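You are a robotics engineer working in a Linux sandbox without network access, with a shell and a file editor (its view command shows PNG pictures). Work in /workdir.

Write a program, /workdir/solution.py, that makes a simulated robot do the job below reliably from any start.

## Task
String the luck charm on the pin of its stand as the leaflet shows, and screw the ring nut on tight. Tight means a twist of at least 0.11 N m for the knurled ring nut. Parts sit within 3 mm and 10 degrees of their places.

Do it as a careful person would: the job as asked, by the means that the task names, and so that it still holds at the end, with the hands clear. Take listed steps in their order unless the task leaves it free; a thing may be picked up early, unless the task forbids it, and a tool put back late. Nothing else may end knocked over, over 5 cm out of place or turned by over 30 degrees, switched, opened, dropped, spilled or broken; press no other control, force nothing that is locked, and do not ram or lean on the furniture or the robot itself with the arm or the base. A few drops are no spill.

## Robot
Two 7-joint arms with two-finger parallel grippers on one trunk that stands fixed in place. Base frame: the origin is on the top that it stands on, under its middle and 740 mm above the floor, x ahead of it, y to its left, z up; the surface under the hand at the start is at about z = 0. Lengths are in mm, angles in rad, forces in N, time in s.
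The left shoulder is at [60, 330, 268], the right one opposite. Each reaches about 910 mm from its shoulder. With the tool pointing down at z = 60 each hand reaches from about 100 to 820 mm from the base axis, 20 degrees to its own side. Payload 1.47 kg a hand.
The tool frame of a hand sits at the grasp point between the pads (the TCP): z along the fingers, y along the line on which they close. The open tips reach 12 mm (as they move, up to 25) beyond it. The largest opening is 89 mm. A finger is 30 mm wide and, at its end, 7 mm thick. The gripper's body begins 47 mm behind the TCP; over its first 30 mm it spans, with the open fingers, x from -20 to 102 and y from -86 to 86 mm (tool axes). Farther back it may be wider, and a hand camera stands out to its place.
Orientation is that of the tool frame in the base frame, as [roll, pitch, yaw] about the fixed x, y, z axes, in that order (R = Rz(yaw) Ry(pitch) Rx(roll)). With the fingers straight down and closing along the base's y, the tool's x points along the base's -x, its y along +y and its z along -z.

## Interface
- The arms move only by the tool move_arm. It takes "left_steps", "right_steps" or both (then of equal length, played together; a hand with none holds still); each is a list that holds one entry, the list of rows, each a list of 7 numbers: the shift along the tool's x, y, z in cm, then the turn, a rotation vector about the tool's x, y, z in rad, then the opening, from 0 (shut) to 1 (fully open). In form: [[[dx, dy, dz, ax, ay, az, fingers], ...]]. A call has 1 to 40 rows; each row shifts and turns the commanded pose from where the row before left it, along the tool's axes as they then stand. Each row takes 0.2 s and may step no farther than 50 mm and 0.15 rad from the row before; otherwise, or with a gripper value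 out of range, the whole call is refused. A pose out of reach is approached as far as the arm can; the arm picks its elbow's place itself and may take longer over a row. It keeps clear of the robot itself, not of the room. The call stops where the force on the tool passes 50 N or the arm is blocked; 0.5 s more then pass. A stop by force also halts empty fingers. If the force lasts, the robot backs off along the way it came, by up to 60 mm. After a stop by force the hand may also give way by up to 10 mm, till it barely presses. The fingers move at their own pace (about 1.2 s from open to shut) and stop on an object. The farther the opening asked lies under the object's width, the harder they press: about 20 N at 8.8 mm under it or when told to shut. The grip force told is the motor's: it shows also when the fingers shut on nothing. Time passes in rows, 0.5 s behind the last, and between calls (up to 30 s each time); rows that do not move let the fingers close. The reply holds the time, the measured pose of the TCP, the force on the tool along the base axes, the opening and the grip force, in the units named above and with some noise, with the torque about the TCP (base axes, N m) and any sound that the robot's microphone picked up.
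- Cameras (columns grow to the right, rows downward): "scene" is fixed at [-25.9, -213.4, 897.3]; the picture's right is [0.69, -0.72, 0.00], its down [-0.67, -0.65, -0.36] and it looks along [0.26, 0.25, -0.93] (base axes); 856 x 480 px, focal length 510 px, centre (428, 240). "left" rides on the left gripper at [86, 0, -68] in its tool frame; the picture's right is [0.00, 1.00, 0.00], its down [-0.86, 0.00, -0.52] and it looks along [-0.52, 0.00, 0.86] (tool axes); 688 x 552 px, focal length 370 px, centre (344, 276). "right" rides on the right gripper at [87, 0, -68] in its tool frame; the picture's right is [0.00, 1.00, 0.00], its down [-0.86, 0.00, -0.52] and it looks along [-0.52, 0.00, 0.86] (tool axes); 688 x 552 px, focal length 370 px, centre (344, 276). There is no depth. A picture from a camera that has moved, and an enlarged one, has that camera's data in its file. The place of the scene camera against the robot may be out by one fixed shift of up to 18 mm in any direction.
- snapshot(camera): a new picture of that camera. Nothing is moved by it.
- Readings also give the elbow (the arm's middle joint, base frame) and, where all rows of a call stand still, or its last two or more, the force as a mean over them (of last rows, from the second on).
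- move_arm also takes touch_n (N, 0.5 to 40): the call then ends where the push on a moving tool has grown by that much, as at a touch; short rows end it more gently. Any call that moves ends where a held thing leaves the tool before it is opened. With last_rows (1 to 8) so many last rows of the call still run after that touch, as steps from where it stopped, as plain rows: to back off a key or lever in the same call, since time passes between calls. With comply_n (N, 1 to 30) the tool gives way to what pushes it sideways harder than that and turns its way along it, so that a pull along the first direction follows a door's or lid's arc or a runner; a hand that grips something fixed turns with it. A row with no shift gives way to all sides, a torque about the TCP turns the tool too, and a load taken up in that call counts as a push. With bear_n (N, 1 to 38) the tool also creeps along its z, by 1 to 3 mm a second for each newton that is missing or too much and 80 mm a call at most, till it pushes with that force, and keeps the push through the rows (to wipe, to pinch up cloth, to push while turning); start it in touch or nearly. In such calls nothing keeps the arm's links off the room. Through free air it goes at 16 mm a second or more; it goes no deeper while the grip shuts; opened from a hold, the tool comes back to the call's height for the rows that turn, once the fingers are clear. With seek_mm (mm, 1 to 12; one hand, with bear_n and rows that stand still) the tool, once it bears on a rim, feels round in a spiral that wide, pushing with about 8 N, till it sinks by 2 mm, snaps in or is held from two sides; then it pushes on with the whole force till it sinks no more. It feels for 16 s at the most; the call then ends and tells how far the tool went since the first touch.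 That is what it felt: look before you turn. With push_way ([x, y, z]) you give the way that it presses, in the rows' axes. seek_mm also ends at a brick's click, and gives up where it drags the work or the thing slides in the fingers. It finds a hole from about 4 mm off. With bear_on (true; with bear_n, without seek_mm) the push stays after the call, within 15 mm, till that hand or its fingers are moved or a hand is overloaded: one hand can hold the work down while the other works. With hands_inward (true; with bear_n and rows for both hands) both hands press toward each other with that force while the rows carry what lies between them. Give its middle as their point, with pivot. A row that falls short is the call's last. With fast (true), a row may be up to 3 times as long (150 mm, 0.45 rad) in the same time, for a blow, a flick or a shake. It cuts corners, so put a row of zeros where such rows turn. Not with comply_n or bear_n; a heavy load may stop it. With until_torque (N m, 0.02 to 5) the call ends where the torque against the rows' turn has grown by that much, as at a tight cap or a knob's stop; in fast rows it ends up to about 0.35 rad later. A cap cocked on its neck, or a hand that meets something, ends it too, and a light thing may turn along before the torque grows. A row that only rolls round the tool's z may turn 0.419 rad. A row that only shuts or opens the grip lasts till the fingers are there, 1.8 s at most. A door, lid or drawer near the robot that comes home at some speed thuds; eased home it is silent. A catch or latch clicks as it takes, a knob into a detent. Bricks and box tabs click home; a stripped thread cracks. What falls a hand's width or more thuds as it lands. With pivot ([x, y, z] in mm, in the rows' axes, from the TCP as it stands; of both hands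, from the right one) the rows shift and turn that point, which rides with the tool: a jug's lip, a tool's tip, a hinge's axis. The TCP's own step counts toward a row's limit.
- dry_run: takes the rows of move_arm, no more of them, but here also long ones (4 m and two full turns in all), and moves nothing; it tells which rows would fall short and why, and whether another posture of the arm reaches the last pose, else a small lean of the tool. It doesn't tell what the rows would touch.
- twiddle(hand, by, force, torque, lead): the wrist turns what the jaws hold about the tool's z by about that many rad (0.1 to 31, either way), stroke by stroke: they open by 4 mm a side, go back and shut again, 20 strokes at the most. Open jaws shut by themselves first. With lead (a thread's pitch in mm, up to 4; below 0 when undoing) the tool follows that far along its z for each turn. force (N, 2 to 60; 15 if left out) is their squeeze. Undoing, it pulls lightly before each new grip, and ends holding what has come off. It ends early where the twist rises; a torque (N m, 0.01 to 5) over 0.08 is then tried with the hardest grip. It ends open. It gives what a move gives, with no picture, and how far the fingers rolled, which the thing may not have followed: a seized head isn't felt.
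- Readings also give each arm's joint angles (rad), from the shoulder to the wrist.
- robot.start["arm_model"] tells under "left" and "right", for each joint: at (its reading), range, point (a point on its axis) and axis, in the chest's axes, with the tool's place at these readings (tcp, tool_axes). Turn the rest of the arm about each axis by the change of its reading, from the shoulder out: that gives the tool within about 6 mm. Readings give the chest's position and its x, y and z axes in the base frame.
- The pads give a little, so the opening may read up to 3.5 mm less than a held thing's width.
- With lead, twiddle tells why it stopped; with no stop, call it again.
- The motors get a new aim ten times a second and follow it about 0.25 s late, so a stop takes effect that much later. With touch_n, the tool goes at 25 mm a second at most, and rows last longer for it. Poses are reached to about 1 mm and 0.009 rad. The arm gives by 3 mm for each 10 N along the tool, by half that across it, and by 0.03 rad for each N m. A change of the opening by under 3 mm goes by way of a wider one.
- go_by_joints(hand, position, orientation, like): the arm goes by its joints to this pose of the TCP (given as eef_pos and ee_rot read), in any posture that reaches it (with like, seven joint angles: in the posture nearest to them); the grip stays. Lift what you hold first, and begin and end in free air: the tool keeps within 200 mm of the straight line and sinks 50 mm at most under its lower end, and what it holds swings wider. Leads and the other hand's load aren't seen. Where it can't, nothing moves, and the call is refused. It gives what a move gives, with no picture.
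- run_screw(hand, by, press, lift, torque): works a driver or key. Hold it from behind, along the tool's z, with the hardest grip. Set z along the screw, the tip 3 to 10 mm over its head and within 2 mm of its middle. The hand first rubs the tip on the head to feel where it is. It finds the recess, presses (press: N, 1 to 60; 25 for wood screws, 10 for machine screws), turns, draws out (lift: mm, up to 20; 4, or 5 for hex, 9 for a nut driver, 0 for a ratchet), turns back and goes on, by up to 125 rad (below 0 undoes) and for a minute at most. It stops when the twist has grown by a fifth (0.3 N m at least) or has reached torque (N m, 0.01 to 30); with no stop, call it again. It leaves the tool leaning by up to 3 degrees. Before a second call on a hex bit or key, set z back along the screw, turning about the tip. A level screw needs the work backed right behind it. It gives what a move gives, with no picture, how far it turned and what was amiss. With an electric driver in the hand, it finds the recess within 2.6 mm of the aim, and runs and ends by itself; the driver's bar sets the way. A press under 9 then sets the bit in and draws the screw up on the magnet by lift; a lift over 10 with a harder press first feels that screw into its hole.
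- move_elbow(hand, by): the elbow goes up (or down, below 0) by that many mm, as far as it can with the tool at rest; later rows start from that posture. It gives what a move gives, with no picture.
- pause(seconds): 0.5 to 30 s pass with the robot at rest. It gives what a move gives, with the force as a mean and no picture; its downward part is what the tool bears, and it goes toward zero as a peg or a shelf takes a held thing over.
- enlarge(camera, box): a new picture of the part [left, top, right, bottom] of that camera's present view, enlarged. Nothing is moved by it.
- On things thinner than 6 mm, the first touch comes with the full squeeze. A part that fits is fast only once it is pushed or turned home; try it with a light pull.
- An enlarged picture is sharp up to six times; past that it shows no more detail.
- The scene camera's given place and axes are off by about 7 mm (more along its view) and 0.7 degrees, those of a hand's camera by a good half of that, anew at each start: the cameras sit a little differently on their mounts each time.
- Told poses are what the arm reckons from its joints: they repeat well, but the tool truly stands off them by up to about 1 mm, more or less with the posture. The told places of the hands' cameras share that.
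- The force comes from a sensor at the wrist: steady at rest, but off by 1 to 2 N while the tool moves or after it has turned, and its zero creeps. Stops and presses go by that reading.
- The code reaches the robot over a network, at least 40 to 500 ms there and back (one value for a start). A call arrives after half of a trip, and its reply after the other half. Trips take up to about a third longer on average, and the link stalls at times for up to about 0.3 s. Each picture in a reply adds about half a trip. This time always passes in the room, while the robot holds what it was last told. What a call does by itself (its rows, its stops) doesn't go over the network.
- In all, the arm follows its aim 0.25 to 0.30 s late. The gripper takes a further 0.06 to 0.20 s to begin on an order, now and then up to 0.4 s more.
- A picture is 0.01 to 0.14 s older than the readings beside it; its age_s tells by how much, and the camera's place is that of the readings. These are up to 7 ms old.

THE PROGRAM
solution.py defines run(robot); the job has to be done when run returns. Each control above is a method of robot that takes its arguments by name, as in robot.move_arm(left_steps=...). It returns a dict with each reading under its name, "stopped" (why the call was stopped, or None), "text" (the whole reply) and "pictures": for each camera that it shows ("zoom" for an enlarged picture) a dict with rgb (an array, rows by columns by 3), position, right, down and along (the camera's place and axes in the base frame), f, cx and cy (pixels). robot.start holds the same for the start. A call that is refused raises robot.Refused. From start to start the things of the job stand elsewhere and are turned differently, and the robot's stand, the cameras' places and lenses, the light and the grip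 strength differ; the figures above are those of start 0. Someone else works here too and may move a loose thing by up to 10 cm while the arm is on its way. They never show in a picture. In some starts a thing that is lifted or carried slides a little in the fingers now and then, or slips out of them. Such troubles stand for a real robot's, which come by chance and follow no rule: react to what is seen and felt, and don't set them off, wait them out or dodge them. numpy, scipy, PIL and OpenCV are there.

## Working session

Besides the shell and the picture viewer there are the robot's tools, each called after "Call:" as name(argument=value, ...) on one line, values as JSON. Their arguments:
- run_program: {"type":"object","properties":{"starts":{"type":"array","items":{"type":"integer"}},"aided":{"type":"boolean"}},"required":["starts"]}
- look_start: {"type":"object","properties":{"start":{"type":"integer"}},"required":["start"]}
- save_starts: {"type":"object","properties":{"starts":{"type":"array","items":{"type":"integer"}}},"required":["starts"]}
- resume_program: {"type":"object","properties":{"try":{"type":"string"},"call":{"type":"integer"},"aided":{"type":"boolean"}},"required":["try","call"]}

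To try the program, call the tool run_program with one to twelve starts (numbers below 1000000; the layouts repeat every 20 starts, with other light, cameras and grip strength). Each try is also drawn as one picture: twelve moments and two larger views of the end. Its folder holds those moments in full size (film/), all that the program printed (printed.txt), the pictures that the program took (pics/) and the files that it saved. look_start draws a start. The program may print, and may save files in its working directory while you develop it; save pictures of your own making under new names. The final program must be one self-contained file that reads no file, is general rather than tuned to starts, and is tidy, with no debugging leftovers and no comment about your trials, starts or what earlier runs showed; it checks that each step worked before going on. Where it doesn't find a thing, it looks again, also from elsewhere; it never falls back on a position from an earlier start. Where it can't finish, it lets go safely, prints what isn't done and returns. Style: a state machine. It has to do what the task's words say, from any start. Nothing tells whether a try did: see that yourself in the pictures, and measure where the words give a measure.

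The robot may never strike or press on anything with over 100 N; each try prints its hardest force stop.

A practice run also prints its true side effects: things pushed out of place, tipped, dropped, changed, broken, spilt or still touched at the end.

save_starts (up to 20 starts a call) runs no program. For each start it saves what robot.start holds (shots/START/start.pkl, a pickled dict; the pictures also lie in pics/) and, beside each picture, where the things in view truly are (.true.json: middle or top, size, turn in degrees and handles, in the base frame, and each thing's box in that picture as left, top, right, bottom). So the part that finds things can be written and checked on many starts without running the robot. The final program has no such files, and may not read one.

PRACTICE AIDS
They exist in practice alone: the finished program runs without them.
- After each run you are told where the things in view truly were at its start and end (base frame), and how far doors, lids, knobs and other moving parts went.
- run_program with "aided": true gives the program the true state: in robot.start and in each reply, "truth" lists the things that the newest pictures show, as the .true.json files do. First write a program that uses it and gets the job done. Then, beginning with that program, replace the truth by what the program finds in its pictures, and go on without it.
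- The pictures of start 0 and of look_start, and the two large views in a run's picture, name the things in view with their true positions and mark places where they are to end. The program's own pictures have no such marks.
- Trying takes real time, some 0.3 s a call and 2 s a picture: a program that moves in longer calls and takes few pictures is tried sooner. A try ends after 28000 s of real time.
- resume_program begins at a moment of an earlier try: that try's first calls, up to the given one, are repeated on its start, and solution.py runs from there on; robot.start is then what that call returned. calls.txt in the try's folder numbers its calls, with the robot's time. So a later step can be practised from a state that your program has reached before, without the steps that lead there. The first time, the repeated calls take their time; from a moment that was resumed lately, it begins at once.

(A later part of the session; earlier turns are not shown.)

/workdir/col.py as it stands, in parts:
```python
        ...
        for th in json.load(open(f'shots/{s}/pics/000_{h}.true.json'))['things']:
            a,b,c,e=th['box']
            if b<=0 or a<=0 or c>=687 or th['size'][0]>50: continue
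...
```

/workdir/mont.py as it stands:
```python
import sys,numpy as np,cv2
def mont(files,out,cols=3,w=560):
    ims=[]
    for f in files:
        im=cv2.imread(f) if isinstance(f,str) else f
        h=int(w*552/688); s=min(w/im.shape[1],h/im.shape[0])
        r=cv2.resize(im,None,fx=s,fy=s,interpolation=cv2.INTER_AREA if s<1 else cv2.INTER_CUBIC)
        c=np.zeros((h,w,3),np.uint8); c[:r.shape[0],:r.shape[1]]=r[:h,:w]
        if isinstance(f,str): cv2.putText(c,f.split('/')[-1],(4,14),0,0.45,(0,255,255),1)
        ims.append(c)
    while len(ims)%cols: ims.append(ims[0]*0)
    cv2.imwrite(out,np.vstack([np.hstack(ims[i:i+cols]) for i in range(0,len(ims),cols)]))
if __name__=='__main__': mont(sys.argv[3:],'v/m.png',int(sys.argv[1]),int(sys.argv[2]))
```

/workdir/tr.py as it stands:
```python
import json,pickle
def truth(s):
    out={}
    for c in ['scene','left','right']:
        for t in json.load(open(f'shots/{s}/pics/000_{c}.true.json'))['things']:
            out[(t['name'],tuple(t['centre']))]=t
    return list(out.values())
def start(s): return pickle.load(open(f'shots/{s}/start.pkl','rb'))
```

View /workdir/v/m.png

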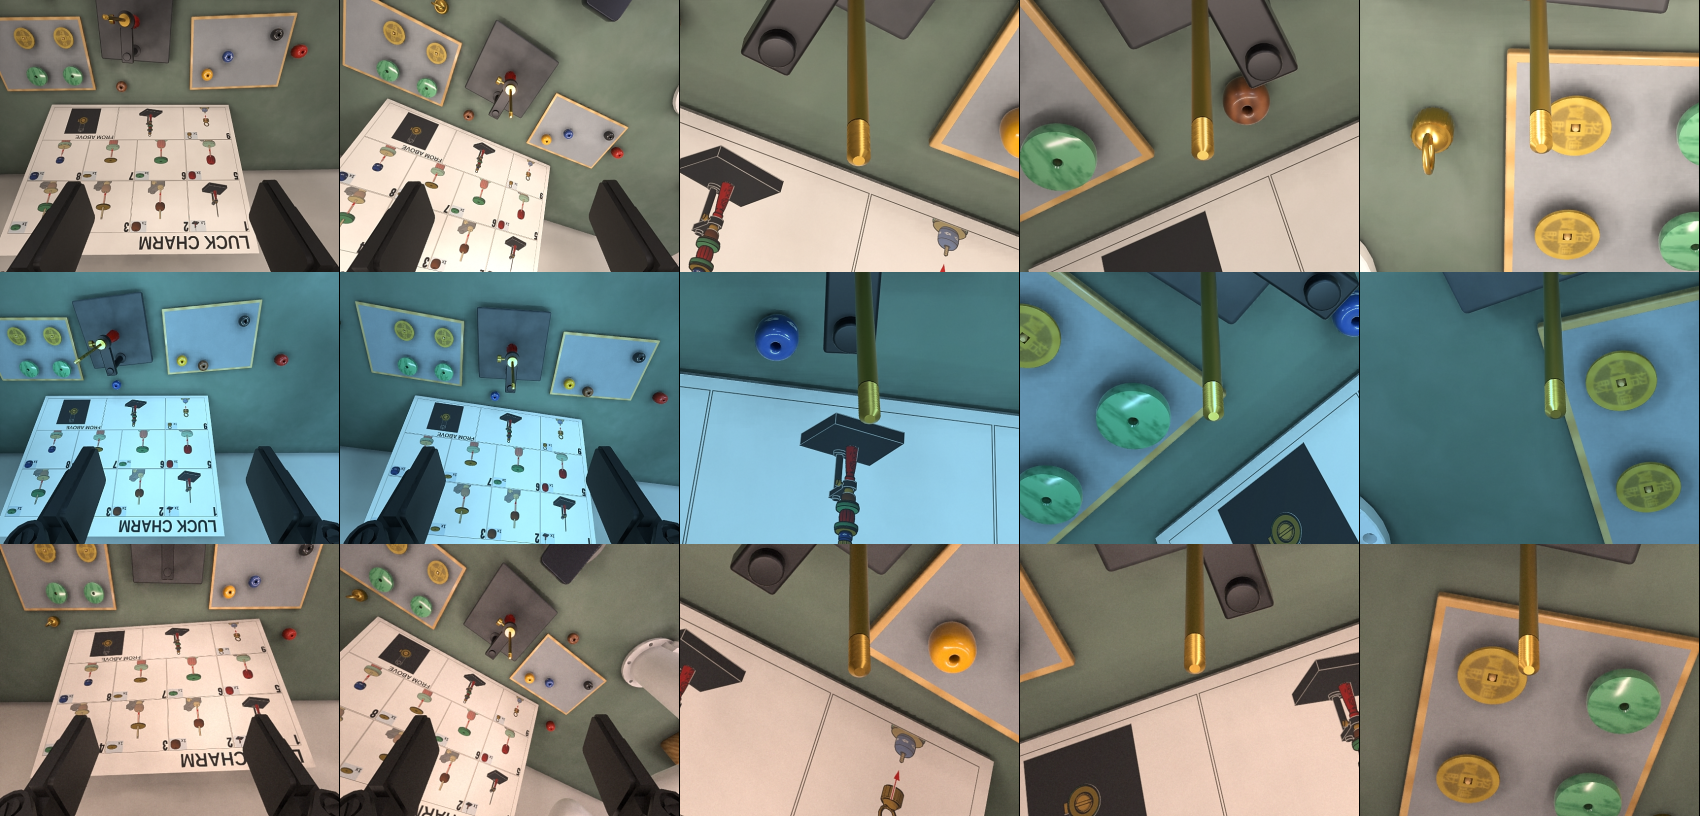

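```bash
cd /workdir; sed -i "s/a,b,c,e=th\['box'\]/a,b,c,e=th.get('box',[0]*4)/" col.py; python3 col.py
```

```text
0 ['[82. 92. 83.] [202. 197. 193.] [0.87 1.   0.92]', '[58. 66. 56.] [225. 220. 208.] [0.86 1.   0.9 ]']
1 ['[ 93. 107.  97.] [223. 222. 218.] [0.87 1.   0.92]', '[92. 97. 83.] [183. 167. 152.] [0.87 1.   0.94]']
2 ['[102. 108.  89.] [243.  225.5 205. ] [0.88 1.   0.91]', '[77. 82. 69.] [252. 239. 224.] [0.89 1.   0.9 ]']
3 ['[86. 93. 78.] [208. 195. 178.] [0.87 1.   0.92]', '[65. 69. 57.] [218. 202. 184.] [0.87 1.   0.91]']
4 ['[78. 88. 76.] [197. 191. 179.] [0.86 1.   0.92]', '[50. 55. 46.] [176. 169. 156.] [0.87 1.   0.91]']
5 ['[74. 90. 82.] [169. 177. 174.] [0.86 1.   0.93]', '[47. 81. 86.] [ 96. 143. 164.] [0.86 1.   0.93]']
6 ['[82. 91. 81.] [186. 177. 171.] [0.86 1.   0.92]', '[63. 69. 61.] [214. 203. 194.] [0.87 1.   0.93]']
7 ['[67. 71. 60.] [170. 157. 144.] [0.87 1.   0.92]', '[70. 73. 61.] [159. 136. 120.] [0.82 1.   0.95]']
8 ['[ 94. 102.  89.] [232. 217. 204.] [0.86 1.   0.93]', '[78. 83. 71.] [239. 221. 204.] [0.87 1.   0.93]']
9 ['[ 93. 113. 104.] [222. 228. 224.] [0.85 1.   0.94]', '[52. 62. 54.] [188. 188. 180.] [0.84 1.   0.91]']
rosewood bead 6 [25.54  0.43 75.8  23.31 27.76 52.71] [26.36  0.47 85.76 24.29 28.38 59.51] [26.91  0.54 98.67 24.62 29.04 76.39]
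jade disc 37 [131.6    0.38  99.71  49.18 135.89  73.23] [135.54   0.4  168.43 133.1  137.33 147.86] [138.57   0.43 222.27 137.52 144.41 197.73]
lacquer bead 12 [  4.93   0.64 114.49   3.29   6.37  79.52] [  5.95   0.72 121.05   4.31   7.71  94.26] [  6.3    0.79 165.08   5.06   8.88 119.12]
knurled ring nut 17 [43.9   0.63 68.59 41.04 47.49 55.5 ] [ 46.02   0.67 118.99  43.69  50.51  95.14] [ 48.7    0.73 163.31  45.2  103.23 137.79]
amber bead 11 [ 42.46   0.66 169.76  40.63  43.35 148.9 ] [ 43.8    0.71 183.81  42.1   45.94 159.94] [ 50.05   0.75 212.3   44.18  57.33 173.09]
porcelain bead 13 [218.35   0.41  94.07 208.68 221.15  59.21] [220.41   0.51 105.56 215.8  222.36  68.27] [221.45   0.59 129.   218.44 224.38 104.  ]
large brass coin 19 [45.54  0.47 96.56 44.57 46.34 84.83] [ 49.43   0.53 151.26  48.25  50.42 136.03] [ 51.56   0.62 182.06  50.41  52.56 163.27]
onyx bead 4 [113.79   0.06  44.52  75.28 156.87  32.27] [135.23   0.07  50.44  82.04 168.96  35.05] [141.27   0.08  56.37  91.23 174.57  35.6 ]
[49. 84. 89.] [54. 92. 97.] [ 71. 118. 124.] [ 64. 107. 112.] [ 67. 113. 119.] [ 74. 123. 129.] [ 73. 121. 127.] [ 69. 115. 121.] [ 65. 108. 114.] [ 75. 125. 132.] [ 70. 117. 123.] [ 77. 128. 134.] [ 72. 120. 127.] [ 70. 117. 124.] [ 77. 126. 136.] [ 73. 121. 129.] 
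```

```bash
mkdir -p /workdir/src; cd /workdir/src; cat > a_base.py <<'E'
"""String the luck charm on the pin of its stand and screw the ring nut on tight.

The job is a state machine (class Job).  Both hand cameras survey the table and calibrate their own
mounts from the overlap of their pictures.  Each part is then measured from near by, picked up,
measured again in the fingers together with the tip of the pin, and lowered over the pin with a force
guard.  Lengths are in mm, angles in rad, places in the base frame unless a name says otherwise.
"""
from dataclasses import dataclass
from functools import cached_property
from itertools import combinations, product

import cv2
import numpy as np
from scipy.optimize import least_squares
from scipy.spatial.transform import Rotation

# --------------------------------------------------------------------------------------- geometry

UP = np.array([0.0, 0.0, 1.0])
FINGERS_DOWN = np.diag([-1.0, 1.0, -1.0])


def unit(vector):
    return vector / np.linalg.norm(vector, axis=-1, keepdims=True)


def turn(rotation_vector):
    return Rotation.from_rotvec(rotation_vector).as_matrix()


def turn_vector(matrix):
    return Rotation.from_matrix(matrix).as_rotvec()


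def angle_between(a, b):
    return np.arctan2(np.linalg.norm(np.cross(a, b)), a @ b)


def swing(a, b):
    """The shortest rotation that takes the direction a to the direction b."""
    axis = np.cross(a, b)
    return turn(axis * angle_between(a, b) / max(np.linalg.norm(axis), 1e-12))


def tool_axes(yaw, pitch=0.0):
    """Fingers down, the camera looking toward `yaw`; a pitch above zero raises the camera."""
    return turn(yaw * UP) @ FINGERS_DOWN @ turn([0.0, pitch, 0.0])


def yaw_and_lean(axes):
    """Splits a tool orientation so that axes == tool_axes(yaw) @ turn(lean)."""
    level = swing(axes[:, 2], -UP) @ axes
    return np.arctan2(-level[0, 1], level[1, 1]), turn_vector(level.T @ axes)


def at_height(point, z):
    return np.array([point[0], point[1], z], float)


def level_distance(a, b):
    return np.hypot(a[0] - b[0], a[1] - b[1])


def ramp(value, zero, one):
    return np.clip((value - zero) / (one - zero), 0.0, 1.0)


@dataclass
class Pose:
    """A place and an orientation (the columns of `axes`)."""
    place: np.ndarray
    axes: np.ndarray

    def __matmul__(self, other):
        return Pose(self.place + self.axes @ other.place, self.axes @ other.axes)

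    def inverse(self):
        return Pose(-self.axes.T @ self.place, self.axes.T)

    def apply(self, points):
        return np.asarray(points) @ self.axes.T + self.place

    def shifted(self, by):
        return Pose(self.place + by, self.axes)

    @property
    def axis(self):
        return self.axes[:, 2]


class Trouble(Exception):
    """A step that has not worked."""

E
cat > b_camera.py <<'E'

# ---------------------------------------------------------------------------------------- cameras

TABLE_TINT = np.array([0.87, 1.0, 0.92])    # the green mat, where white paper is neutral

# Hue (degrees: from, to) and least saturation of each material.
PAINTS = {
    "rosewood": (13.0, 33.0, 0.30),
    "lacquer": (-15.0, 13.0, 0.40),
    "porcelain": (200.0, 245.0, 0.25),
    "jade": (115.0, 165.0, 0.25),
    "brass": (34.0, 68.0, 0.35),
}


class Camera:
    """What is learnt about a hand camera: its colour cast and the error of its told mount."""

    def __init__(self):
        self.balance = np.ones(3)
        self.error = Pose(np.zeros(3), np.eye(3))

    def learn_colours(self, views):
        """The mat fills most of a survey picture and is its greenest large area."""
        pixels = np.concatenate([view.rgb[:300:4, ::4].reshape(-1, 3) for view in views]) + 1.0
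        green = pixels[:, 1] / np.sqrt(pixels[:, 0] * pixels[:, 2])
        low, high = np.percentile(green, [10, 80])
        mat = pixels[abs(green - high) < 0.5 * (high - low)]
        self.balance = TABLE_TINT / np.median(mat / mat[:, 1:2], axis=0)

    def learn_mount(self, views):
        """Finds the mount for which the rays of matching picture features meet."""
        matcher = cv2.BFMatcher()
        pairs = []
        for a, b in combinations(views, 2):
            if min(len(a.features[0]), len(b.features[0])) < 8:
                continue
            if np.linalg.norm(a.told.place - b.told.place) < 15.0:
                continue
            good = [(best.queryIdx, best.trainIdx)
                    for best, second in matcher.knnMatch(a.features[1], b.features[1], 2)
                    if best.distance < 0.7 * second.distance]
            if good:
                in_a, in_b = np.transpose(good)
                pairs.append((a, b, a.features[0][in_a], b.features[0][in_b]))
        if not pairs:
            raise Trouble("the pictures of a hand camera have nothing in common")

        def misses(x):
            error, found = Pose(x[:3], turn(x[3:])), []
            for a, b, rays_a, rays_b in pairs:
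                pose_a, pose_b = a.told @ error, b.told @ error
                rays_b = rays_b @ pose_b.axes.T
                plane_a = np.cross(pose_b.place - pose_a.place, rays_a @ pose_a.axes.T)
                plane_b = np.cross(pose_b.place - pose_a.place, rays_b)
                found.append(a.f * (plane_a * rays_b).sum(1) / np.sqrt((plane_a ** 2 + plane_b ** 2).sum(1)))
            return np.concatenate(found)

        x = np.zeros(6)
        for pixels in (4.0, 1.0, 0.4):
            x = least_squares(misses, x, loss="cauchy", f_scale=pixels, x_scale=[1.0] * 3 + [0.003] * 3).x
        if np.sum(abs(misses(x)) < 0.5) < 100 or np.linalg.norm(x[:3]) > 30.0:
            raise Trouble("a hand camera could not be calibrated")
        self.error = Pose(x[:3], turn(x[3:]))


class View:
    """One picture of a hand camera, with the pose of the tool when it was taken."""

    def __init__(self, picture, camera, mount, opening):
        self.rgb = np.asarray(picture["rgb"], np.uint8)
        self.camera = camera
        self.told = View.told_pose(picture)
        self.tool = self.told @ mount.inverse()
        self.opening = opening
        self.f = float(picture["f"])
        self.centre = np.array([picture["cx"], picture["cy"]], float) - 0.5
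        self._likeness = {}

    @staticmethod
    def told_pose(picture):
        axes = np.column_stack([picture["right"], picture["down"], picture["along"]])
        return Pose(np.array(picture["position"], float), turn(turn_vector(axes)))

    @property
    def pose(self):
        return self.told @ self.camera.error

    def project(self, points):
        local = self.pose.inverse().apply(points)
        return self.centre + self.f * local[..., :2] / np.maximum(local[..., 2:], 1.0)

    def local_rays(self, pixels):
        flat = (np.asarray(pixels, float) - self.centre) / self.f
        return unit(np.concatenate([flat, np.ones(flat.shape[:-1] + (1,))], -1))

    def on_plane(self, pixels, point, normal=UP):
        pose = self.pose
        rays = self.local_rays(pixels) @ pose.axes.T
        return pose.place + rays * np.asarray((point - pose.place) @ normal / (rays @ normal))[..., None]

    def scale(self, point):
        """Pixels to the mm at that point."""
        return self.f / max(self.pose.inverse().apply(point)[2], 1.0)

    def sample(self, image, points, outside=0.0):
        """The values of an image of this view at points in the room."""
        return sample(image, self.project(points), outside)

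    def cover(self, solids):
        """A mask of the pixels that the convex solids (each a cloud of points) take up."""
        mask = np.zeros(self.rgb.shape[:2], np.uint8)
        for solid in solids:
            corners = np.clip(self.project(solid), -8000, 8000).round().astype(np.int32)
            cv2.fillConvexPoly(mask, cv2.convexHull(corners), 1)
        return mask

    @cached_property
    def fingers(self):
        """A generous mask of the hand's own fingers."""
        inner = self.opening / 2 - 3.0
        solids = [self.tool.apply(list(product((-17, 17), side * np.array([inner, inner + thick]), (-50, end))))
                  for side in (-1, 1) for thick, end in ((17, 27), (40, -18))]
        return self.cover(solids)

    @cached_property
    def features(self):
        grey = cv2.cvtColor(self.rgb, cv2.COLOR_RGB2GRAY)
        sift = cv2.SIFT_create(nfeatures=900, contrastThreshold=0.02)
        spots, looks = sift.detectAndCompute(grey, 1 - self.fingers)
        pixels = np.reshape([spot.pt for spot in spots], (-1, 2)) - 0.25     # SIFT's own offset
        return self.local_rays(pixels), looks

    @cached_property
    def colour(self):
        return cv2.GaussianBlur((self.rgb * self.camera.balance).astype(np.float32), (0, 0), 0.8)

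    @cached_property
    def hsv(self):
        hsv = cv2.cvtColor(self.colour, cv2.COLOR_RGB2HSV)
        hsv[..., 0] = (hsv[..., 0] + 60.0) % 360.0 - 60.0
        return hsv

    def likeness(self, paint):
        """For each pixel, from 0 to 1: how much it looks like that material."""
        if paint not in self._likeness:
            hue, saturation, value = np.moveaxis(self.hsv, -1, 0)
            if paint in PAINTS:
                first, last, least = PAINTS[paint]
                like = (ramp(hue, first - 3, first + 3) * ramp(hue, last + 3, last - 3)
                        * ramp(saturation, least - 0.07, least + 0.07) * ramp(saturation * value, 4.0, 9.0))
            else:
                red, green, blue = np.moveaxis(cv2.blur(self.colour, (3, 3)) + 1.0, -1, 0)
                mat = ramp(green / np.sqrt(red * blue), 1.04, 1.08) * ramp(saturation, 0.28, 0.22)
                if paint == "mat":
                    like = mat
                else:
                    mat_value = np.median(value[mat > 0.5]) if (mat > 0.5).any() else value.mean()
                    limit = {"slate": 1.15, "onyx": 0.8}[paint] * mat_value
                    like = (1 - mat) * ramp(saturation, 0.3, 0.2) * ramp(value, 1.1 * limit, 0.9 * limit)
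            self._likeness[paint] = like.astype(np.float32)
        return self._likeness[paint]


def sample(image, pixels, outside=0.0):
    """Interpolated values of an image at an array of (column, row)."""
    grid = np.asarray(pixels, np.float32)
    grid = grid.reshape(-1, grid.shape[-2] if grid.ndim > 1 else 1, 2)
    values = cv2.remap(image, grid, None, cv2.INTER_LINEAR, borderMode=cv2.BORDER_CONSTANT,
                       borderValue=(outside,) * 3)
    return values.reshape(np.shape(pixels)[:-1] + image.shape[2:])

E
cat > e_arm.py <<'E'

# ------------------------------------------------------------------------------------------- arms

FULL_OPENING = 88.7
FINGER_END = 25.0       # how far the nearly shut tips reach beyond the TCP
TRAVEL_Z = 312.0        # clear of pin and leaflet, with the wrist below the shelf on the wall
TURNING_RADIUS = 240.0  # from the shoulder: far enough for the camera to swing round


class Arm:
    """One arm with its gripper and camera."""

    def __init__(self, robot, name):
        self.robot, self.name = robot, name
        self.side = 1.0 if name == "left" else -1.0
        self.shoulder = np.add(robot.start["chest position"], robot.start["arm_model"][name]["point"][0])
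        self.read(robot.start)
        self.opening = FULL_OPENING
        self.camera = Camera()
        self.mount = self.tool.inverse() @ View.told_pose(robot.start["pictures"][name])
        self.lens = View(robot.start["pictures"][name], self.camera, self.mount, self.width)

    def read(self, reply):
        def reading(key):
            return np.array(reply[f"{self.name}_{key}"], float)

        self.tool = Pose(reading("eef_pos"), Rotation.from_euler("xyz", reading("ee_rot")).as_matrix())
        self.width = float(reading("width"))
        self.force = reading("ft_force")
        self.torque = reading("wrist_torque")
        self.joints = reading("joint angles")
        self.elbow = reading("elbow")
        return reply["stopped"]

    # Pictures

    def look(self):
        return self._view(self.robot.snapshot(camera=self.name)["pictures"][self.name])

    def look_closely(self, points, margin):
        """An enlarged picture that shows the points with so many mm around them."""
        points = (self.lens.tool @ self.tool.inverse()).apply(np.atleast_2d(points))
        pixels = self.lens.project(points)
        size = np.array(self.lens.rgb.shape[1::-1], float)
        wanted = np.ptp(pixels, axis=0) + 2 * margin * self.lens.scale(points.mean(0))
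        half = size * np.clip(max(wanted / size), 1 / 6, 1.0) / 2
        middle = np.clip((pixels.min(0) + pixels.max(0)) / 2, half, size - half)
        box = [int(round(edge)) for edge in (*(middle - half), *(middle + half))]
        return self._view(self.robot.enlarge(camera=self.name, box=box)["pictures"]["zoom"])

    def _view(self, picture):
        view = View(picture, self.camera, self.mount, self.width)
        self.tool = view.tool
        return view

    # Bearings about the shoulder

    def bearing(self, place):
        return np.arctan2(place[1] - self.shoulder[1], place[0] - self.shoulder[0])

    def wrist_turn(self, pose):
        """About where the last joint stands, from 0 at one of its stops to 2 pi at the other."""
        return self.side * (yaw_and_lean(pose.axes)[0] - self.bearing(pose.place)) % (2 * np.pi)

    def pose_at(self, place, wrist_turn, pitch=0.0):
        return Pose(np.array(place, float), tool_axes(self.bearing(place) + self.side * wrist_turn, pitch))

    # Motion

    def rows(self, path, step, start=None):
        """Rows for move_arm that go straight from each pose of the path to the next."""
        rows, last = [], start or self.tool
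        for goal in path:
            shift, spin = goal.place - last.place, turn_vector(last.axes.T @ goal.axes)
            count = max(1, int(np.ceil(max(np.linalg.norm(shift) / step, np.linalg.norm(spin) / 0.14))))
            for i in range(count):
                axes = last.axes @ turn(spin * i / count)
                rows.append([*(axes.T @ shift / count / 10), *(spin / count), self.opening / FULL_OPENING])
            last = goal
        return [[float(number) for number in row] for row in rows]

    def still(self, count=1):
        return [[0.0] * 6 + [float(self.opening / FULL_OPENING)]] * count

    def play(self, rows, **options):
        """Runs the rows; returns why they were stopped, or None."""
        for first in range(0, len(rows), 40):
            steps = {f"{self.name}_steps": [rows[first:first + 40]]}
            stopped = self.read(self.robot.move_arm(**steps, **options))
            if stopped:
                return stopped
        return None

    def move(self, *path, step=30.0, **options):
        """Follows the path through free air, and checks that it has arrived."""
        stopped = self.play(self.rows(path, step) + self.still(), **options)
        if stopped:
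            raise Trouble(f"the {self.name} arm was {stopped}")
        miss = self.tool.inverse() @ path[-1]
        if np.linalg.norm(miss.place) > 8.0 or np.linalg.norm(turn_vector(miss.axes)) > 0.06:
            raise Trouble(f"the {self.name} arm fell short of its aim")

    def settle(self, goal, within=0.3, tries=4):
        """Nudges the tool until it reads within so many mm of the goal, seen from above."""
        for _ in range(tries):
            miss = goal.place - self.tool.place
            if np.hypot(*miss[:2]) < within and abs(miss[2]) < 0.8:
                return
            self.move(goal.shifted(-0.3 * np.clip(miss, -1.0, 1.0)), step=5.0)

    def feel(self, shift, newtons, step):
        """Shifts the tool gently; tells whether it has met something on the way."""
        return self.play(self.rows([self.tool.shifted(shift)], step), touch_n=newtons) is not None

    def grip(self, opening):
        self.opening = float(np.clip(opening, 0.0, FULL_OPENING))
        self.play(self.still())

    def route(self, goal, start=None):
        """A path at travelling height that swings about the shoulder, the wrist between its stops."""
        first = start or self.tool
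        wrist = self.wrist_turn(first)
        if start is None:
            wrist += 2 * np.pi * round((self.joints[6] + np.pi - wrist) / (2 * np.pi))
        ends = np.array([[self.bearing(pose.place), max(level_distance(pose.place, self.shoulder), TURNING_RADIUS),
                          twist, *yaw_and_lean(pose.axes)[1]]
                         for pose, twist in ((first, wrist), (goal, self.wrist_turn(goal)))])
        change = ends[1] - ends[0]
        count = int(max(abs(change[0] + self.side * change[2]) + np.linalg.norm(change[3:]),
                        level_distance(first.place, goal.place) / 200.0) / 0.13) + 2
        path = [Pose(at_height(first.place, TRAVEL_Z), first.axes)]
        for bearing, radius, twist, *lean in np.linspace(ends[0], ends[1], count):
            place = at_height(self.shoulder + radius * turn(bearing * UP)[:, 0], TRAVEL_Z)
            path.append(Pose(place, self.pose_at(place, twist).axes @ turn(lean)))
        path += [Pose(at_height(goal.place, TRAVEL_Z), goal.axes), goal]
        return [a for a, b in zip(path, path[1:]) if not np.allclose(a.place, b.place)
                or not np.allclose(a.axes, b.axes)] + [goal]

    def travel(self, goal):
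        self.move(*self.route(goal))

    def can_follow(self, path):
        """Asks the robot whether the arm can go through these poses without meeting the robot itself."""
        rows, last = [], self.tool
        for pose in path[(len(path) - 1) % 2::2] if len(path) > 40 else path:
            step = last.inverse() @ pose
            rows.append([float(n) for n in (*step.place / 10, *turn_vector(step.axes), self.opening / FULL_OPENING)])
            last = pose
        return "every row is in reach" in self.robot.dry_run(**{f"{self.name}_steps": [rows]})["text"]

E
cat > z_log.py <<'E'


# ---- development logging (not part of the final program)
import pickle as _pk, time as _time, builtins as _bi
_out = open("out.txt", "w")
_T0 = _time.time()
def print(*a):
    _out.write(" ".join(map(str, a)) + "\n"); _out.flush()
np.set_printoptions(precision=2, suppress=True, linewidth=200)
class _Proxy:
    def __init__(s, r):
        s._r = r; s.start = r.start; s.Refused = r.Refused; s.n = 0; s.T = {}; s._note(r.start); s.w = {'left': 88.7, 'right': 88.7}
        s.f = open('log.pkl', 'wb'); s.tag = ''
        _pk.dump(('start', {}, s._strip(r.start), ''), s.f)
    def _strip(s, r):
        r = dict(r); r['pictures'] = {k: dict(p, rgb=cv2.imencode('.png', p['rgb'], [cv2.IMWRITE_PNG_COMPRESSION, 1])[1]) for k, p in r.get('pictures', {}).items()}
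        return r
    def _note(s, r):
        n = {}
        for t in r.get('truth') or []: n.setdefault(t['name'], []).append(t)
        s.T.update(n)
    def __getattr__(s, name):
        def call(**k):
            try: r = getattr(s._r, name)(**k)
            except Exception as e:
                print('   !', name, 'refused', e); raise
            s.n += 1; s._note(r)
            _pk.dump((name, k, s._strip(r), s.tag), s.f); s.f.flush()
            h = k.get('hand') or ('left' if 'left_steps' in k else 'right')
            o = {a: b for a, b in k.items() if 'steps' not in a}
            if 'clock' in r and name not in ('snapshot', 'enlarge'):
                extra = [l for l in r['text'].split('\n') if not l.startswith(('left_', 'right_', 'clock', 'chest')) and 'joints allow' not in l]
                print('   #%d %.0fs' % (s.n, r['clock']), name, h[0], len(k.get(h + '_steps', [[]])[0]), o or '', r[h + '_eef_pos'], 'F', r[h + '_ft_force'], 'T', r[h + '_wrist_torque'][2], 'w', r[h + '_width'], r[h + '_grip_force'], np.round(r[h + '_joint angles'], 1), extra or '')
            else: print('   #%d' % s.n, name, o or '', r['text'] if name == 'dry_run' else '')
            return r
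        return call
_run = run
def run(robot):
    try: _run(_Proxy(robot))
    except Exception:
        import traceback; print(traceback.format_exc()); raise
    print('real time', round(_time.time() - _T0), 'cpu', round(_time.process_time()))
E
cat > x_data.py <<'E'
def run(robot):
    A = {n: Arm(robot, n) for n in ('left', 'right')}
    def park(a): a.travel(a.pose_at([300, 345 * a.side, TRAVEL_Z], 0.6, 0.25))
    for a in A.values(): a.move(Pose(at_height(a.tool.place, TRAVEL_Z), a.tool.axes))
    for a in A.values(): park(a)
    for a in A.values():
        robot.tag = 'survey'
        V = [a.look()]
        for x, y, w, p in [(330, 200, 0.6, 0.25), (270, 40, 0.8, 0.2), (330, 90, 2.2, 0.25), (330, 200, 3.6, 0.25), (300, 345, 4.9, 0.1)]:
            a.travel(a.pose_at([x, y * a.side, TRAVEL_Z], w, p)); V.append(a.look())
        a.camera.learn_colours(V); a.camera.learn_mount(V)
        print(a.name, a.camera.balance, a.camera.error.place, turn_vector(a.camera.error.axes) * 1000)
    for n, h, w, yaw in [('rosewood bead', 'left', 24, 1.2), ('lacquer bead', 'left', 26, 1.2), ('porcelain bead', 'left', 22, 0.5), ('large brass coin', 'right', 36, 0), ('jade disc', 'right', 39, 0), ('knurled ring nut', 'right', 22, -0.6)]:
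        a = A[h]; robot.tag = n
        if n[:5] == 'large': park(A['left'])
        t = min(robot.T[n], key=lambda t: t['centre'][1]); c = np.array(t['centre']); foot = t['foot_top_z'][0]
        if h == 'left':
            others = [np.array(o[0]['centre']) - c for k, o in robot.T.items() if 'bead' in k and k not in (n, 'bead board')]
            yaw = max(np.r_[np.arange(0.6, 1.3, 0.1), np.arange(4.3, 5.4, 0.1)], key=lambda y: min(np.linalg.norm(o[:2] - s * 24 * tool_axes(y)[:2, 1]) for o in others for s in (1, -1)))
        tipz = foot + 3 if w < 30 else 14
        R = tool_axes(yaw); a.opening = w + 14
        a.travel(Pose(at_height(c, 150) + 30 * R[:, 1], R)); a.look(); a.look_closely(c, 35)
        a.move(Pose(at_height(c, 90), R)); a.look_closely(c, 30)
        g = Pose(at_height(c, tipz + 25), R)
        a.move(g, touch_n=5); a.settle(g); a.look_closely(c, 25)
        a.grip(w - 10); a.look_closely(c, 25)
        rel = c - a.tool.place
        a.move(g.shifted(40 * UP), step=5); a.look_closely(a.tool.place + rel, 25)
        st = np.array(robot.T['stringing stand'][0]['centre'])
        a.travel(a.pose_at(at_height(st, 212 + 25 + 28), 0.8)); a.look(); a.look_closely([a.tool.place + rel, at_height(st, 212)], 18)
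        a.travel(g.shifted(20 * UP)); a.settle(g.shifted(20 * UP)); a.feel(-19.5 * UP, 4, 1.0); a.grip(w + 14); a.move(g.shifted(60 * UP)); a.look()
E
cd ..; cat src/a_base.py src/b_camera.py src/e_arm.py src/x_data.py src/z_log.py > solution.py
```

```text
(no output)
```

Call:
run_program(starts=[2], aided=true)

```text
start 2: the program ran to its end; ended at 356 s after 184 calls; force stops 0; side effects: none; picture: runs/006_start2/film.png
truly, at the start (base frame, mm): stringing stand middle [283.0, 37.0, 106.0], turned -74.0 degrees; rosewood bead middle [371.0, 311.0, 17.0], turned -154.0 degrees; large brass coin middle [335.0, -100.0, 19.0], turned -90.0 degrees; jade disc middle [405.0, -100.0, 23.0], turned -90.0 degrees; lacquer bead middle [382.0, 264.0, 21.0], turned -97.0 degrees; jade disc middle [405.0, -175.0, 23.0], turned -90.0 degrees; large brass coin middle [335.0, -175.0, 19.0], turned -90.0 degrees; porcelain bead middle [358.0, 218.0, 17.0], turned -173.0 degrees; knurled ring nut middle [451.0, -316.0, 19.0], turned 81.0 degrees; luck charm leaflet middle [565.0, 109.0, 133.0], turned -87.0 degrees; amber bead middle [398.0, 188.0, 18.0], turned -81.0 degrees; bead board middle [353.0, 247.0, 4.0], turned -81.0 degrees; onyx bead middle [308.0, 306.0, 17.0], turned -81.0 degrees; coin board middle [370.0, -165.0, 11.0], turned -90.0 degrees
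truly, at the end (base frame, mm): stringing stand middle [283.0, 37.0, 106.0], turned -74.0 degrees; rosewood bead middle [372.0, 312.0, 17.0], turned -160.0 degrees; large brass coin middle [335.0, -100.0, 19.0], turned -90.0 degrees; jade disc middle [405.0, -100.0, 23.0], turned -90.0 degrees; lacquer bead middle [381.0, 265.0, 21.0], turned -101.0 degrees; jade disc middle [406.0, -176.0, 23.0], turned -89.0 degrees; large brass coin middle [336.0, -175.0, 19.0], turned -86.0 degrees; porcelain bead middle [358.0, 218.0, 17.0], turned -175.0 degrees; knurled ring nut middle [451.0, -317.0, 19.0], turned 82.0 degrees; coin board middle [370.0, -165.0, 11.0], turned -90.0 degrees; onyx bead middle [308.0, 306.0, 17.0], turned -81.0 degrees; bead board middle [353.0, 247.0, 4.0], turned -81.0 degrees; amber bead middle [398.0, 188.0, 18.0], turned -81.0 degrees; luck charm leaflet middle [565.0, 109.0, 133.0], turned -87.0 degrees
```

```bash
cd /workdir; grep -v "snapshot\|enlarge" runs/006*/out.txt | cut -c1-190 | sed -n '5,30p'; tail -5 runs/006*/out.txt
```

```text
   #6 12s move_arm l 8  [330.1, 200.1, 311.5] F [-0.4, 0.1, 0.1] T 0.01 w 88.9 0.1 [ 0.7 -0.4 -0.2  2.2  0.   1.6 -2.5] ['the right forearm leant on something, up to 57 N', 'hardest press of
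   #8 15s move_arm l 9  [269.8, 40.1, 313.1] F [-0.2, 0.2, 0.3] T 0.01 w 88.9 0.0 [ 0.8 -0.3  0.   2.1  0.1  1.5 -2.4] ['hardest press of base, trunk or arm so far: 57 N']
   #10 20s move_arm l 15  [330.0, 89.9, 311.9] F [-0.2, 0.4, 0.7] T 0.0 w 88.9 0.0 [ 0.5 -0.5  0.1  2.3  0.3  1.2 -1.2] ['hardest press of base, trunk or arm so far: 57 N']
   #12 24s move_arm l 15  [329.8, 201.2, 312.9] F [0.1, 0.3, 0.3] T -0.01 w 88.9 0.0 [ 0.  -0.9  0.4  2.5  0.2  1.2  0.2] ['hardest press of base, trunk or arm so far: 57 N']
   #14 28s move_arm l 18  [297.5, 345.5, 312.7] F [-0.3, 0.1, 0.4] T 0.0 w 88.9 0.1 [-0.7 -1.   0.4  2.4  0.3  1.6  1.4] ['hardest press of base, trunk or arm so far: 57 N']
left [0.91 1.   1.09] [-1.96  4.86 -7.  ] [-2.5   2.14  1.71]
   #17 32s move_arm r 9  [330.1, -199.6, 311.6] F [-0.5, 0.6, 0.1] T 0.02 w 88.9 0.1 [ 1.5 -0.7 -0.8  2.2 -0.3  1.7 -2.1] ['hardest press of base, trunk or arm so far: 57 N']
   #19 35s move_arm r 9  [270.0, -40.1, 311.4] F [0.1, 0.4, -1.2] T 0.01 w 88.9 0.0 [ 1.8 -0.4 -0.8  2.1 -0.1  1.5 -2.2] ['hardest press of base, trunk or arm so far: 57 N']
   #21 39s move_arm r 15  [329.8, -89.8, 312.4] F [-0.2, -1.7, 5.7] T 0.0 w 88.9 0.0 [ 1.3 -0.6 -0.5  2.3 -0.1  1.2 -0.8] ['hardest press of base, trunk or arm so far: 57 N']
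   #23 43s move_arm r 15  [330.0, -201.8, 311.9] F [-0.6, -2.9, 9.1] T 0.12 w 88.9 0.1 [ 0.6 -0.8 -0.   2.5 -0.2  1.2  0.6] ['hardest press of base, trunk or arm so far: 57 N']
   #25 48s move_arm r 18  [298.4, -346.7, 312.4] F [-0.3, -1.9, 5.6] T 0.0 w 88.9 0.0 [-0.  -0.8  0.   2.5 -0.1  1.5  1.8] ['hardest press of base, trunk or arm so far: 57 N']
right [0.92 1.   1.07] [ 1.49 -2.67 -1.27] [11.14 -7.66 -0.03]
   #27 53s move_arm l 13  [394.1, 326.8, 150.1] F [0.7, 0.4, 0.1] T 0.0 w 37.6 0.0 [-0.9 -0.5  0.9  2.6  0.5  1.   1.8] ['hardest press of base, trunk or arm so far: 57 N']
   #30 55s move_arm l 4  [370.6, 310.5, 89.7] F [0.4, 0.1, 0.4] T 0.01 w 37.6 0.0 [-0.8 -0.5  1.   2.8  0.6  0.8  1.8] ['hardest press of base, trunk or arm so far: 57 N']
   #32 59s move_arm l 3 {'touch_n': 5} [370.8, 310.1, 36.1] F [0.2, -0.1, -0.1] T 0.0 w 37.6 0.1 [-1.  -0.2  1.2  2.8  0.4  0.5  1.9] ['hardest press of base, trunk or arm so far: 57 N']
   #33 60s move_arm l 2  [370.9, 310.2, 36.2] F [0.3, -0.3, 0.2] T 0.0 w 37.6 0.0 [-1.  -0.2  1.2  2.8  0.4  0.5  1.9] ['hardest press of base, trunk or arm so far: 57 N']
   #34 61s move_arm l 2  [371.0, 311.6, 36.0] F [0.1, -0.4, 0.0] T -0.01 w 37.6 0.0 [-1.  -0.2  1.2  2.8  0.5  0.5  1.9] ['hardest press of base, trunk or arm so far: 57 N']
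   #35 62s move_arm l 2  [371.1, 311.7, 36.0] F [0.2, -0.4, -0.1] T -0.01 w 37.6 0.0 [-1.  -0.2  1.2  2.8  0.4  0.5  1.9] ['hardest press of base, trunk or arm so far: 57 N']
   #36 63s move_arm l 2  [371.9, 310.6, 36.2] F [0.2, -0.2, 0.0] T 0.0 w 37.6 0.1 [-1.  -0.2  1.2  2.8  0.4  0.5  1.9] ['hardest press of base, trunk or arm so far: 57 N']
   #38 65s move_arm l 1  [371.9, 310.7, 36.1] F [0.2, 0.0, 0.2] T -0.01 w 23.5 24.2 [-1.1 -0.2  1.2  2.8  0.4  0.5  1.9] ['hardest press of base, trunk or arm so far: 57 N']
   #40 68s move_arm l 10  [370.6, 309.7, 76.6] F [0.2, -0.4, -0.1] T -0.02 w 23.5 23.8 [-0.9 -0.4  1.   2.8  0.6  0.7  1.8] ['hardest press of base, trunk or arm so far: 57 N']
   #42 78s move_arm l 40  [325.0, 96.8, 311.2] F [0.5, -0.2, 0.2] T 0.0 w 23.5 23.8 [ 0.3 -0.5  0.3  2.2  0.1  1.4 -1.4] ['hardest press of base, trunk or arm so far: 57 N']
   #43 81s move_arm l 13  [279.4, 36.8, 263.9] F [0.3, -0.3, -0.4] T -0.01 w 23.1 23.3 [ 0.6 -0.4  0.3  2.3  0.1  1.2 -2.4] ['hardest press of base, trunk or arm so far: 57 N']
   #46 90s move_arm l 40  [373.5, 284.8, 312.3] F [-0.3, 0.2, -0.4] T -0.01 w 23.1 23.2 [-0.6 -0.7  0.5  2.3  0.3  1.5  1.4] ['hardest press of base, trunk or arm so far: 57 N']
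   #47 94s move_arm l 14  [370.5, 311.0, 56.9] F [-0.1, 0.1, 0.0] T 0.0 w 23.1 23.0 [-0.9 -0.3  1.1  2.8  0.5  0.6  1.9] ['hardest press of base, trunk or arm so far: 57 N']
   #48 95s move_arm l 2  [370.2, 311.0, 56.7] F [0.1, 0.1, 0.0] T -0.01 w 23.1 23.7 [-0.9 -0.3  1.1  2.8  0.5  0.6  1.9] ['hardest press of base, trunk or arm so far: 57 N']
   #181 353s move_arm r 20 {'touch_n': 4} [451.1, -316.5, 28.0] F [0.1, 0.0, -0.3] T 0.0 w 22.0 23.5 [ 2.  -0.4 -2.   2.5 -0.7  0.6 -2. ] ['hardest press of base, trunk or arm so far: 57 N']
   #182 355s move_arm r 1  [451.1, -316.4, 28.1] F [0.2, 0.1, 0.1] T 0.0 w 35.6 0.1 [ 2.  -0.4 -2.   2.5 -0.7  0.6 -2. ] ['hardest press of base, trunk or arm so far: 57 N']
   #183 356s move_arm r 3  [451.2, -315.6, 88.0] F [0.2, -0.1, 0.0] T -0.01 w 35.6 0.1 [ 1.6 -0.3 -1.6  2.5 -0.5  0.7 -2.1] ['hardest press of base, trunk or arm so far: 57 N']
   #184 snapshot {'camera': 'right'} 
real time 529 cpu 5
```

```bash
cd /workdir; sed -i "s/and 'joints allow' not in l\]/and 'joints allow' not in l and 'so far' not in l]/" src/z_log.py; cat > lg.py <<'E'
import pickle,cv2,glob,numpy as np
np.set_printoptions(precision=2,suppress=True,linewidth=200)
def load(run):
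    f=open(glob.glob(f'runs/{run}/log.pkl')[0],'rb'); L=[]
    while True:
        try: L.append(pickle.load(f))
        except Exception: return L
def pic(p): return dict(p,rgb=cv2.imdecode(p['rgb'],1))
E
python3 -c "
from lg import *
L=load('006*')
for i,(n,k,r,t) in enumerate(L):
    if 'right_elbow' in r and (i<9 or (i<26 or i>100) and 'right_steps' in k and len(k['right_steps'][0])>8): print(i,r['right_eef_pos'],r['right_elbow'],np.round(r['right_joint angles'],2),r['right_ft_force'],r['right_wrist_torque'],[l for l in r['text'].split('\n') if 'leant' in l])
"; ls runs/006*/film | head -20
```

```text
0 [441.3, -223.3, 353.0] [123.0, -490.1, 511.0] [ 1.69 -0.7  -0.98  1.93 -0.56  1.64 -2.35] [0.0, 0.0, 0.0] [0.0, 0.0, 0.0] []
1 [441.3, -223.3, 353.0] [123.0, -490.1, 511.0] [ 1.69 -0.7  -0.98  1.93 -0.56  1.64 -2.35] [-0.1, 0.1, 0.0] [-0.01, -0.03, 0.0] []
2 [440.9, -223.4, 312.1] [120.0, -498.9, 506.0] [ 1.66 -0.73 -1.01  2.05 -0.6   1.54 -2.33] [0.1, 0.3, 0.0] [-0.04, 0.01, 0.0] []
3 [440.8, -223.2, 312.2] [120.8, -499.1, 506.1] [ 1.66 -0.73 -1.01  2.05 -0.6   1.54 -2.33] [0.2, 0.2, -0.1] [-0.02, 0.03, -0.01] []
4 [300.0, -345.0, 311.4] [-20.1, -557.9, 442.9] [ 1.09 -1.07 -0.75  2.31 -0.41  1.81 -1.88] [-0.1, -0.6, 2.4] [0.04, -0.08, -0.02] ['the right forearm leant on something, up to 34 N']
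6 [299.7, -345.0, 310.7] [-28.0, -547.0, 451.9] [ 1.03 -1.03 -0.74  2.31 -0.38  1.78 -1.92] [0.0, -0.7, 2.5] [0.05, -0.07, -0.03] ['the right forearm leant on something, up to 57 N']
8 [299.7, -345.0, 310.7] [-28.0, -547.0, 451.9] [ 1.03 -1.03 -0.74  2.31 -0.38  1.78 -1.92] [-0.3, -0.6, 2.3] [0.04, -0.1, -0.02] []
17 [330.1, -199.6, 311.6] [83.0, -498.0, 512.0] [ 1.48 -0.72 -0.81  2.18 -0.29  1.65 -2.15] [-0.5, 0.6, 0.1] [-0.07, -0.06, 0.02] []
19 [270.0, -40.1, 311.4] [113.0, -406.1, 550.9] [ 1.78 -0.42 -0.76  2.08 -0.12  1.5  -2.18] [0.1, 0.4, -1.2] [-0.07, 0.04, 0.01] []
21 [329.8, -89.8, 312.4] [46.0, -463.1, 533.9] [ 1.27 -0.61 -0.52  2.33 -0.1   1.2  -0.84] [-0.2, -1.7, 5.7] [0.05, -0.05, 0.0] []
23 [330.0, -201.8, 311.9] [-86.1, -435.0, 504.9] [ 0.61 -0.83 -0.05  2.53 -0.18  1.22  0.63] [-0.6, -2.9, 9.1] [0.44, 0.25, 0.12] []
25 [298.4, -346.7, 312.4] [-117.8, -326.0, 507.0] [-0.02 -0.82  0.03  2.46 -0.08  1.53  1.83] [-0.3, -1.9, 5.6] [0.38, -0.05, 0.0] []
112 [333.9, -145.6, 312.6] [104.1, -500.9, 508.1] [ 1.62 -0.76 -0.72  2.25 -0.47  1.52 -2.06] [-0.2, -0.3, -0.1] [-0.01, 0.0, 0.0] []
126 [334.6, -174.6, 78.3] [117.0, -463.0, 528.1] [ 1.63 -0.55 -1.2   2.73 -0.76  0.78 -2.07] [0.0, 0.3, -0.2] [-0.04, 0.0, -0.01] []
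128 [282.7, 37.1, 264.5] [107.1, -348.3, 560.9] [ 1.91 -0.23 -0.81  2.1  -0.18  1.21 -2.19] [-0.1, 0.4, -1.1] [-0.07, -0.02, -0.01] []
131 [334.3, -174.6, 59.7] [128.0, -450.0, 531.9] [ 1.71 -0.5  -1.31  2.74 -0.79  0.7  -2.06] [-0.4, -0.2, -0.2] [0.02, -0.06, -0.01] []
133 [335.0, -174.8, 38.9] [138.9, -424.8, 538.9] [ 1.83 -0.41 -1.46  2.75 -0.79  0.6  -2.06] [0.0, 0.0, -0.4] [0.0, 0.01, 0.0] []
137 [405.3, -145.7, 149.8] [133.0, -435.0, 537.0] [ 1.78 -0.47 -1.24  2.42 -0.54  0.97 -2.23] [-0.1, 0.0, 0.1] [0.01, -0.01, 0.0] []
148 [405.0, -174.8, 79.1] [143.2, -409.1, 543.0] [ 1.91 -0.36 -1.52  2.54 -0.58  0.71 -2.29] [0.0, 0.1, -0.5] [-0.02, -0.01, 0.0] []
150 [281.2, 37.1, 264.5] [105.1, -347.9, 562.0] [ 1.89 -0.23 -0.79  2.1  -0.18  1.21 -2.19] [0.3, 0.7, -1.4] [-0.1, 0.05, 0.0] []
153 [405.8, -175.1, 59.1] [153.1, -395.0, 542.7] [ 2.06 -0.33 -1.69  2.55 -0.58  0.63 -2.3 ] [0.0, 0.3, -0.5] [-0.04, 0.0, 0.01] []
158 [405.3, -175.0, 39.0] [169.9, -393.1, 537.1] [ 2.21 -0.36 -1.87  2.55 -0.65  0.58 -2.24] [-0.6, 0.7, -0.7] [0.0, -0.04, 0.0] []
162 [467.0, -290.8, 150.4] [101.0, -447.0, 538.1] [ 1.49 -0.44 -1.33  2.36 -0.53  0.96 -2.04] [-0.2, -0.9, 2.3] [0.15, -0.03, 0.0] []
171 [451.9, -316.5, 68.6] [127.0, -438.9, 536.9] [ 1.7  -0.39 -1.7   2.49 -0.62  0.7  -2.05] [0.1, -0.1, -0.7] [0.02, 0.01, 0.0] []
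173 [281.6, 35.0, 265.5] [96.1, -345.1, 563.0] [ 1.75 -0.21 -0.67  2.11 -0.14  1.21 -2.23] [0.5, 1.2, -4.1] [-0.18, 0.07, 0.0] []
176 [451.4, -314.9, 47.7] [141.9, -431.9, 534.8] [ 1.86 -0.37 -1.87  2.5  -0.64  0.62 -2.04] [0.2, 0.0, -0.6] [0.01, 0.03, -0.01] []
181 [451.1, -316.5, 28.0] [157.1, -441.0, 527.0] [ 1.96 -0.42 -2.    2.49 -0.73  0.59 -1.98] [0.1, 0.0, -0.3] [0.0, 0.01, 0.0] []
00_0s.png
01_20s.png
02_43s.png
03_64s.png
04_96s.png
05_119s.png
06_148s.png
07_178s.png
08_215s.png
09_264s.png
10_313s.png
11_356s.png
```

```bash
cd /workdir; cat src/a_base.py src/b_camera.py src/e_arm.py > lib.py; python3 -c "
from lg import *
from lib import *
from mont import mont
L=load('006*')
for h in('left','right'):
    r=L[0][2]; c=Pose(np.array(r[h+'_eef_pos']),FINGERS_DOWN); E=[]
    for i,(n,k,r,t) in enumerate(L):
        if n=='move_arm' and h+'_steps' in k:
            for row in k[h+'_steps'][0]: c=c@Pose(np.array(row[:3])*10,turn(row[3:6]))
            E.append(np.r_[r[h+'_eef_pos']-c.place,1000*turn_vector(Rotation.from_euler('xyz',r[h+'_ee_rot']).as_matrix()@c.axes.T)])
            if r['stopped']: print(i,r['stopped'])
    E=np.array(E); print(h,len(E),E.mean(0),E.std(0)); print(E[::3,:3].T)
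ims=[];last=None
Z={}
for n,k,r,t in L:
    if n=='enlarge': Z.setdefault(t,[]).append(pic(r['pictures']['zoom'])['rgb'][...,::-1].copy())
mont([z[-1] for z in Z.values()],'v/m.png',3,560)
"
```

```text
left 65 [ 0.27 -0.79  0.73 -2.04  0.38 -3.66] [0.72 0.62 0.46 1.96 2.9  3.22]
[[-0.29 -0.53 -0.22  0.26  0.34  0.97  0.82  1.57  1.11  0.66  1.41  1.1  -0.62 -0.26  0.03 -0.18 -0.24 -0.43  0.07 -0.41 -0.05  1.76]
 [-0.53 -0.74 -0.55 -1.42 -0.59 -1.75 -0.99 -1.65 -1.68 -1.79 -1.09 -1.53 -0.41 -0.68 -1.03 -0.27 -0.63 -0.51  0.56  0.2  -0.25 -0.04]
 [-0.2   0.95  0.29 -0.07  0.04  0.55  0.84  1.3   0.29  1.11  0.43  0.38  0.83  1.51  1.24  0.75  0.94  0.96  0.95  1.39  0.46  1.  ]]
right 53 [ 0.53 -0.68 -1.19 -1.48 -2.85 -0.05] [0.67 0.37 0.65 2.16 2.61 2.56]
[[-0.4  -0.52 -0.26  0.15  0.92  0.51  0.02  0.21  0.09  0.8  -0.1   0.96  0.72 -0.16  0.57  1.51  1.75  1.81]
 [-0.12  0.09 -0.76 -0.9  -0.98 -1.22 -0.54 -0.33 -0.52 -0.81 -0.11 -0.45 -0.7  -0.34 -0.65 -0.39 -0.44 -0.82]
 [ 0.1  -2.06 -1.35 -1.27 -0.77 -1.03 -1.34 -2.15 -1.9  -1.34 -2.37 -1.37 -1.81 -0.95 -1.35 -0.17  0.25 -0.27]]
```

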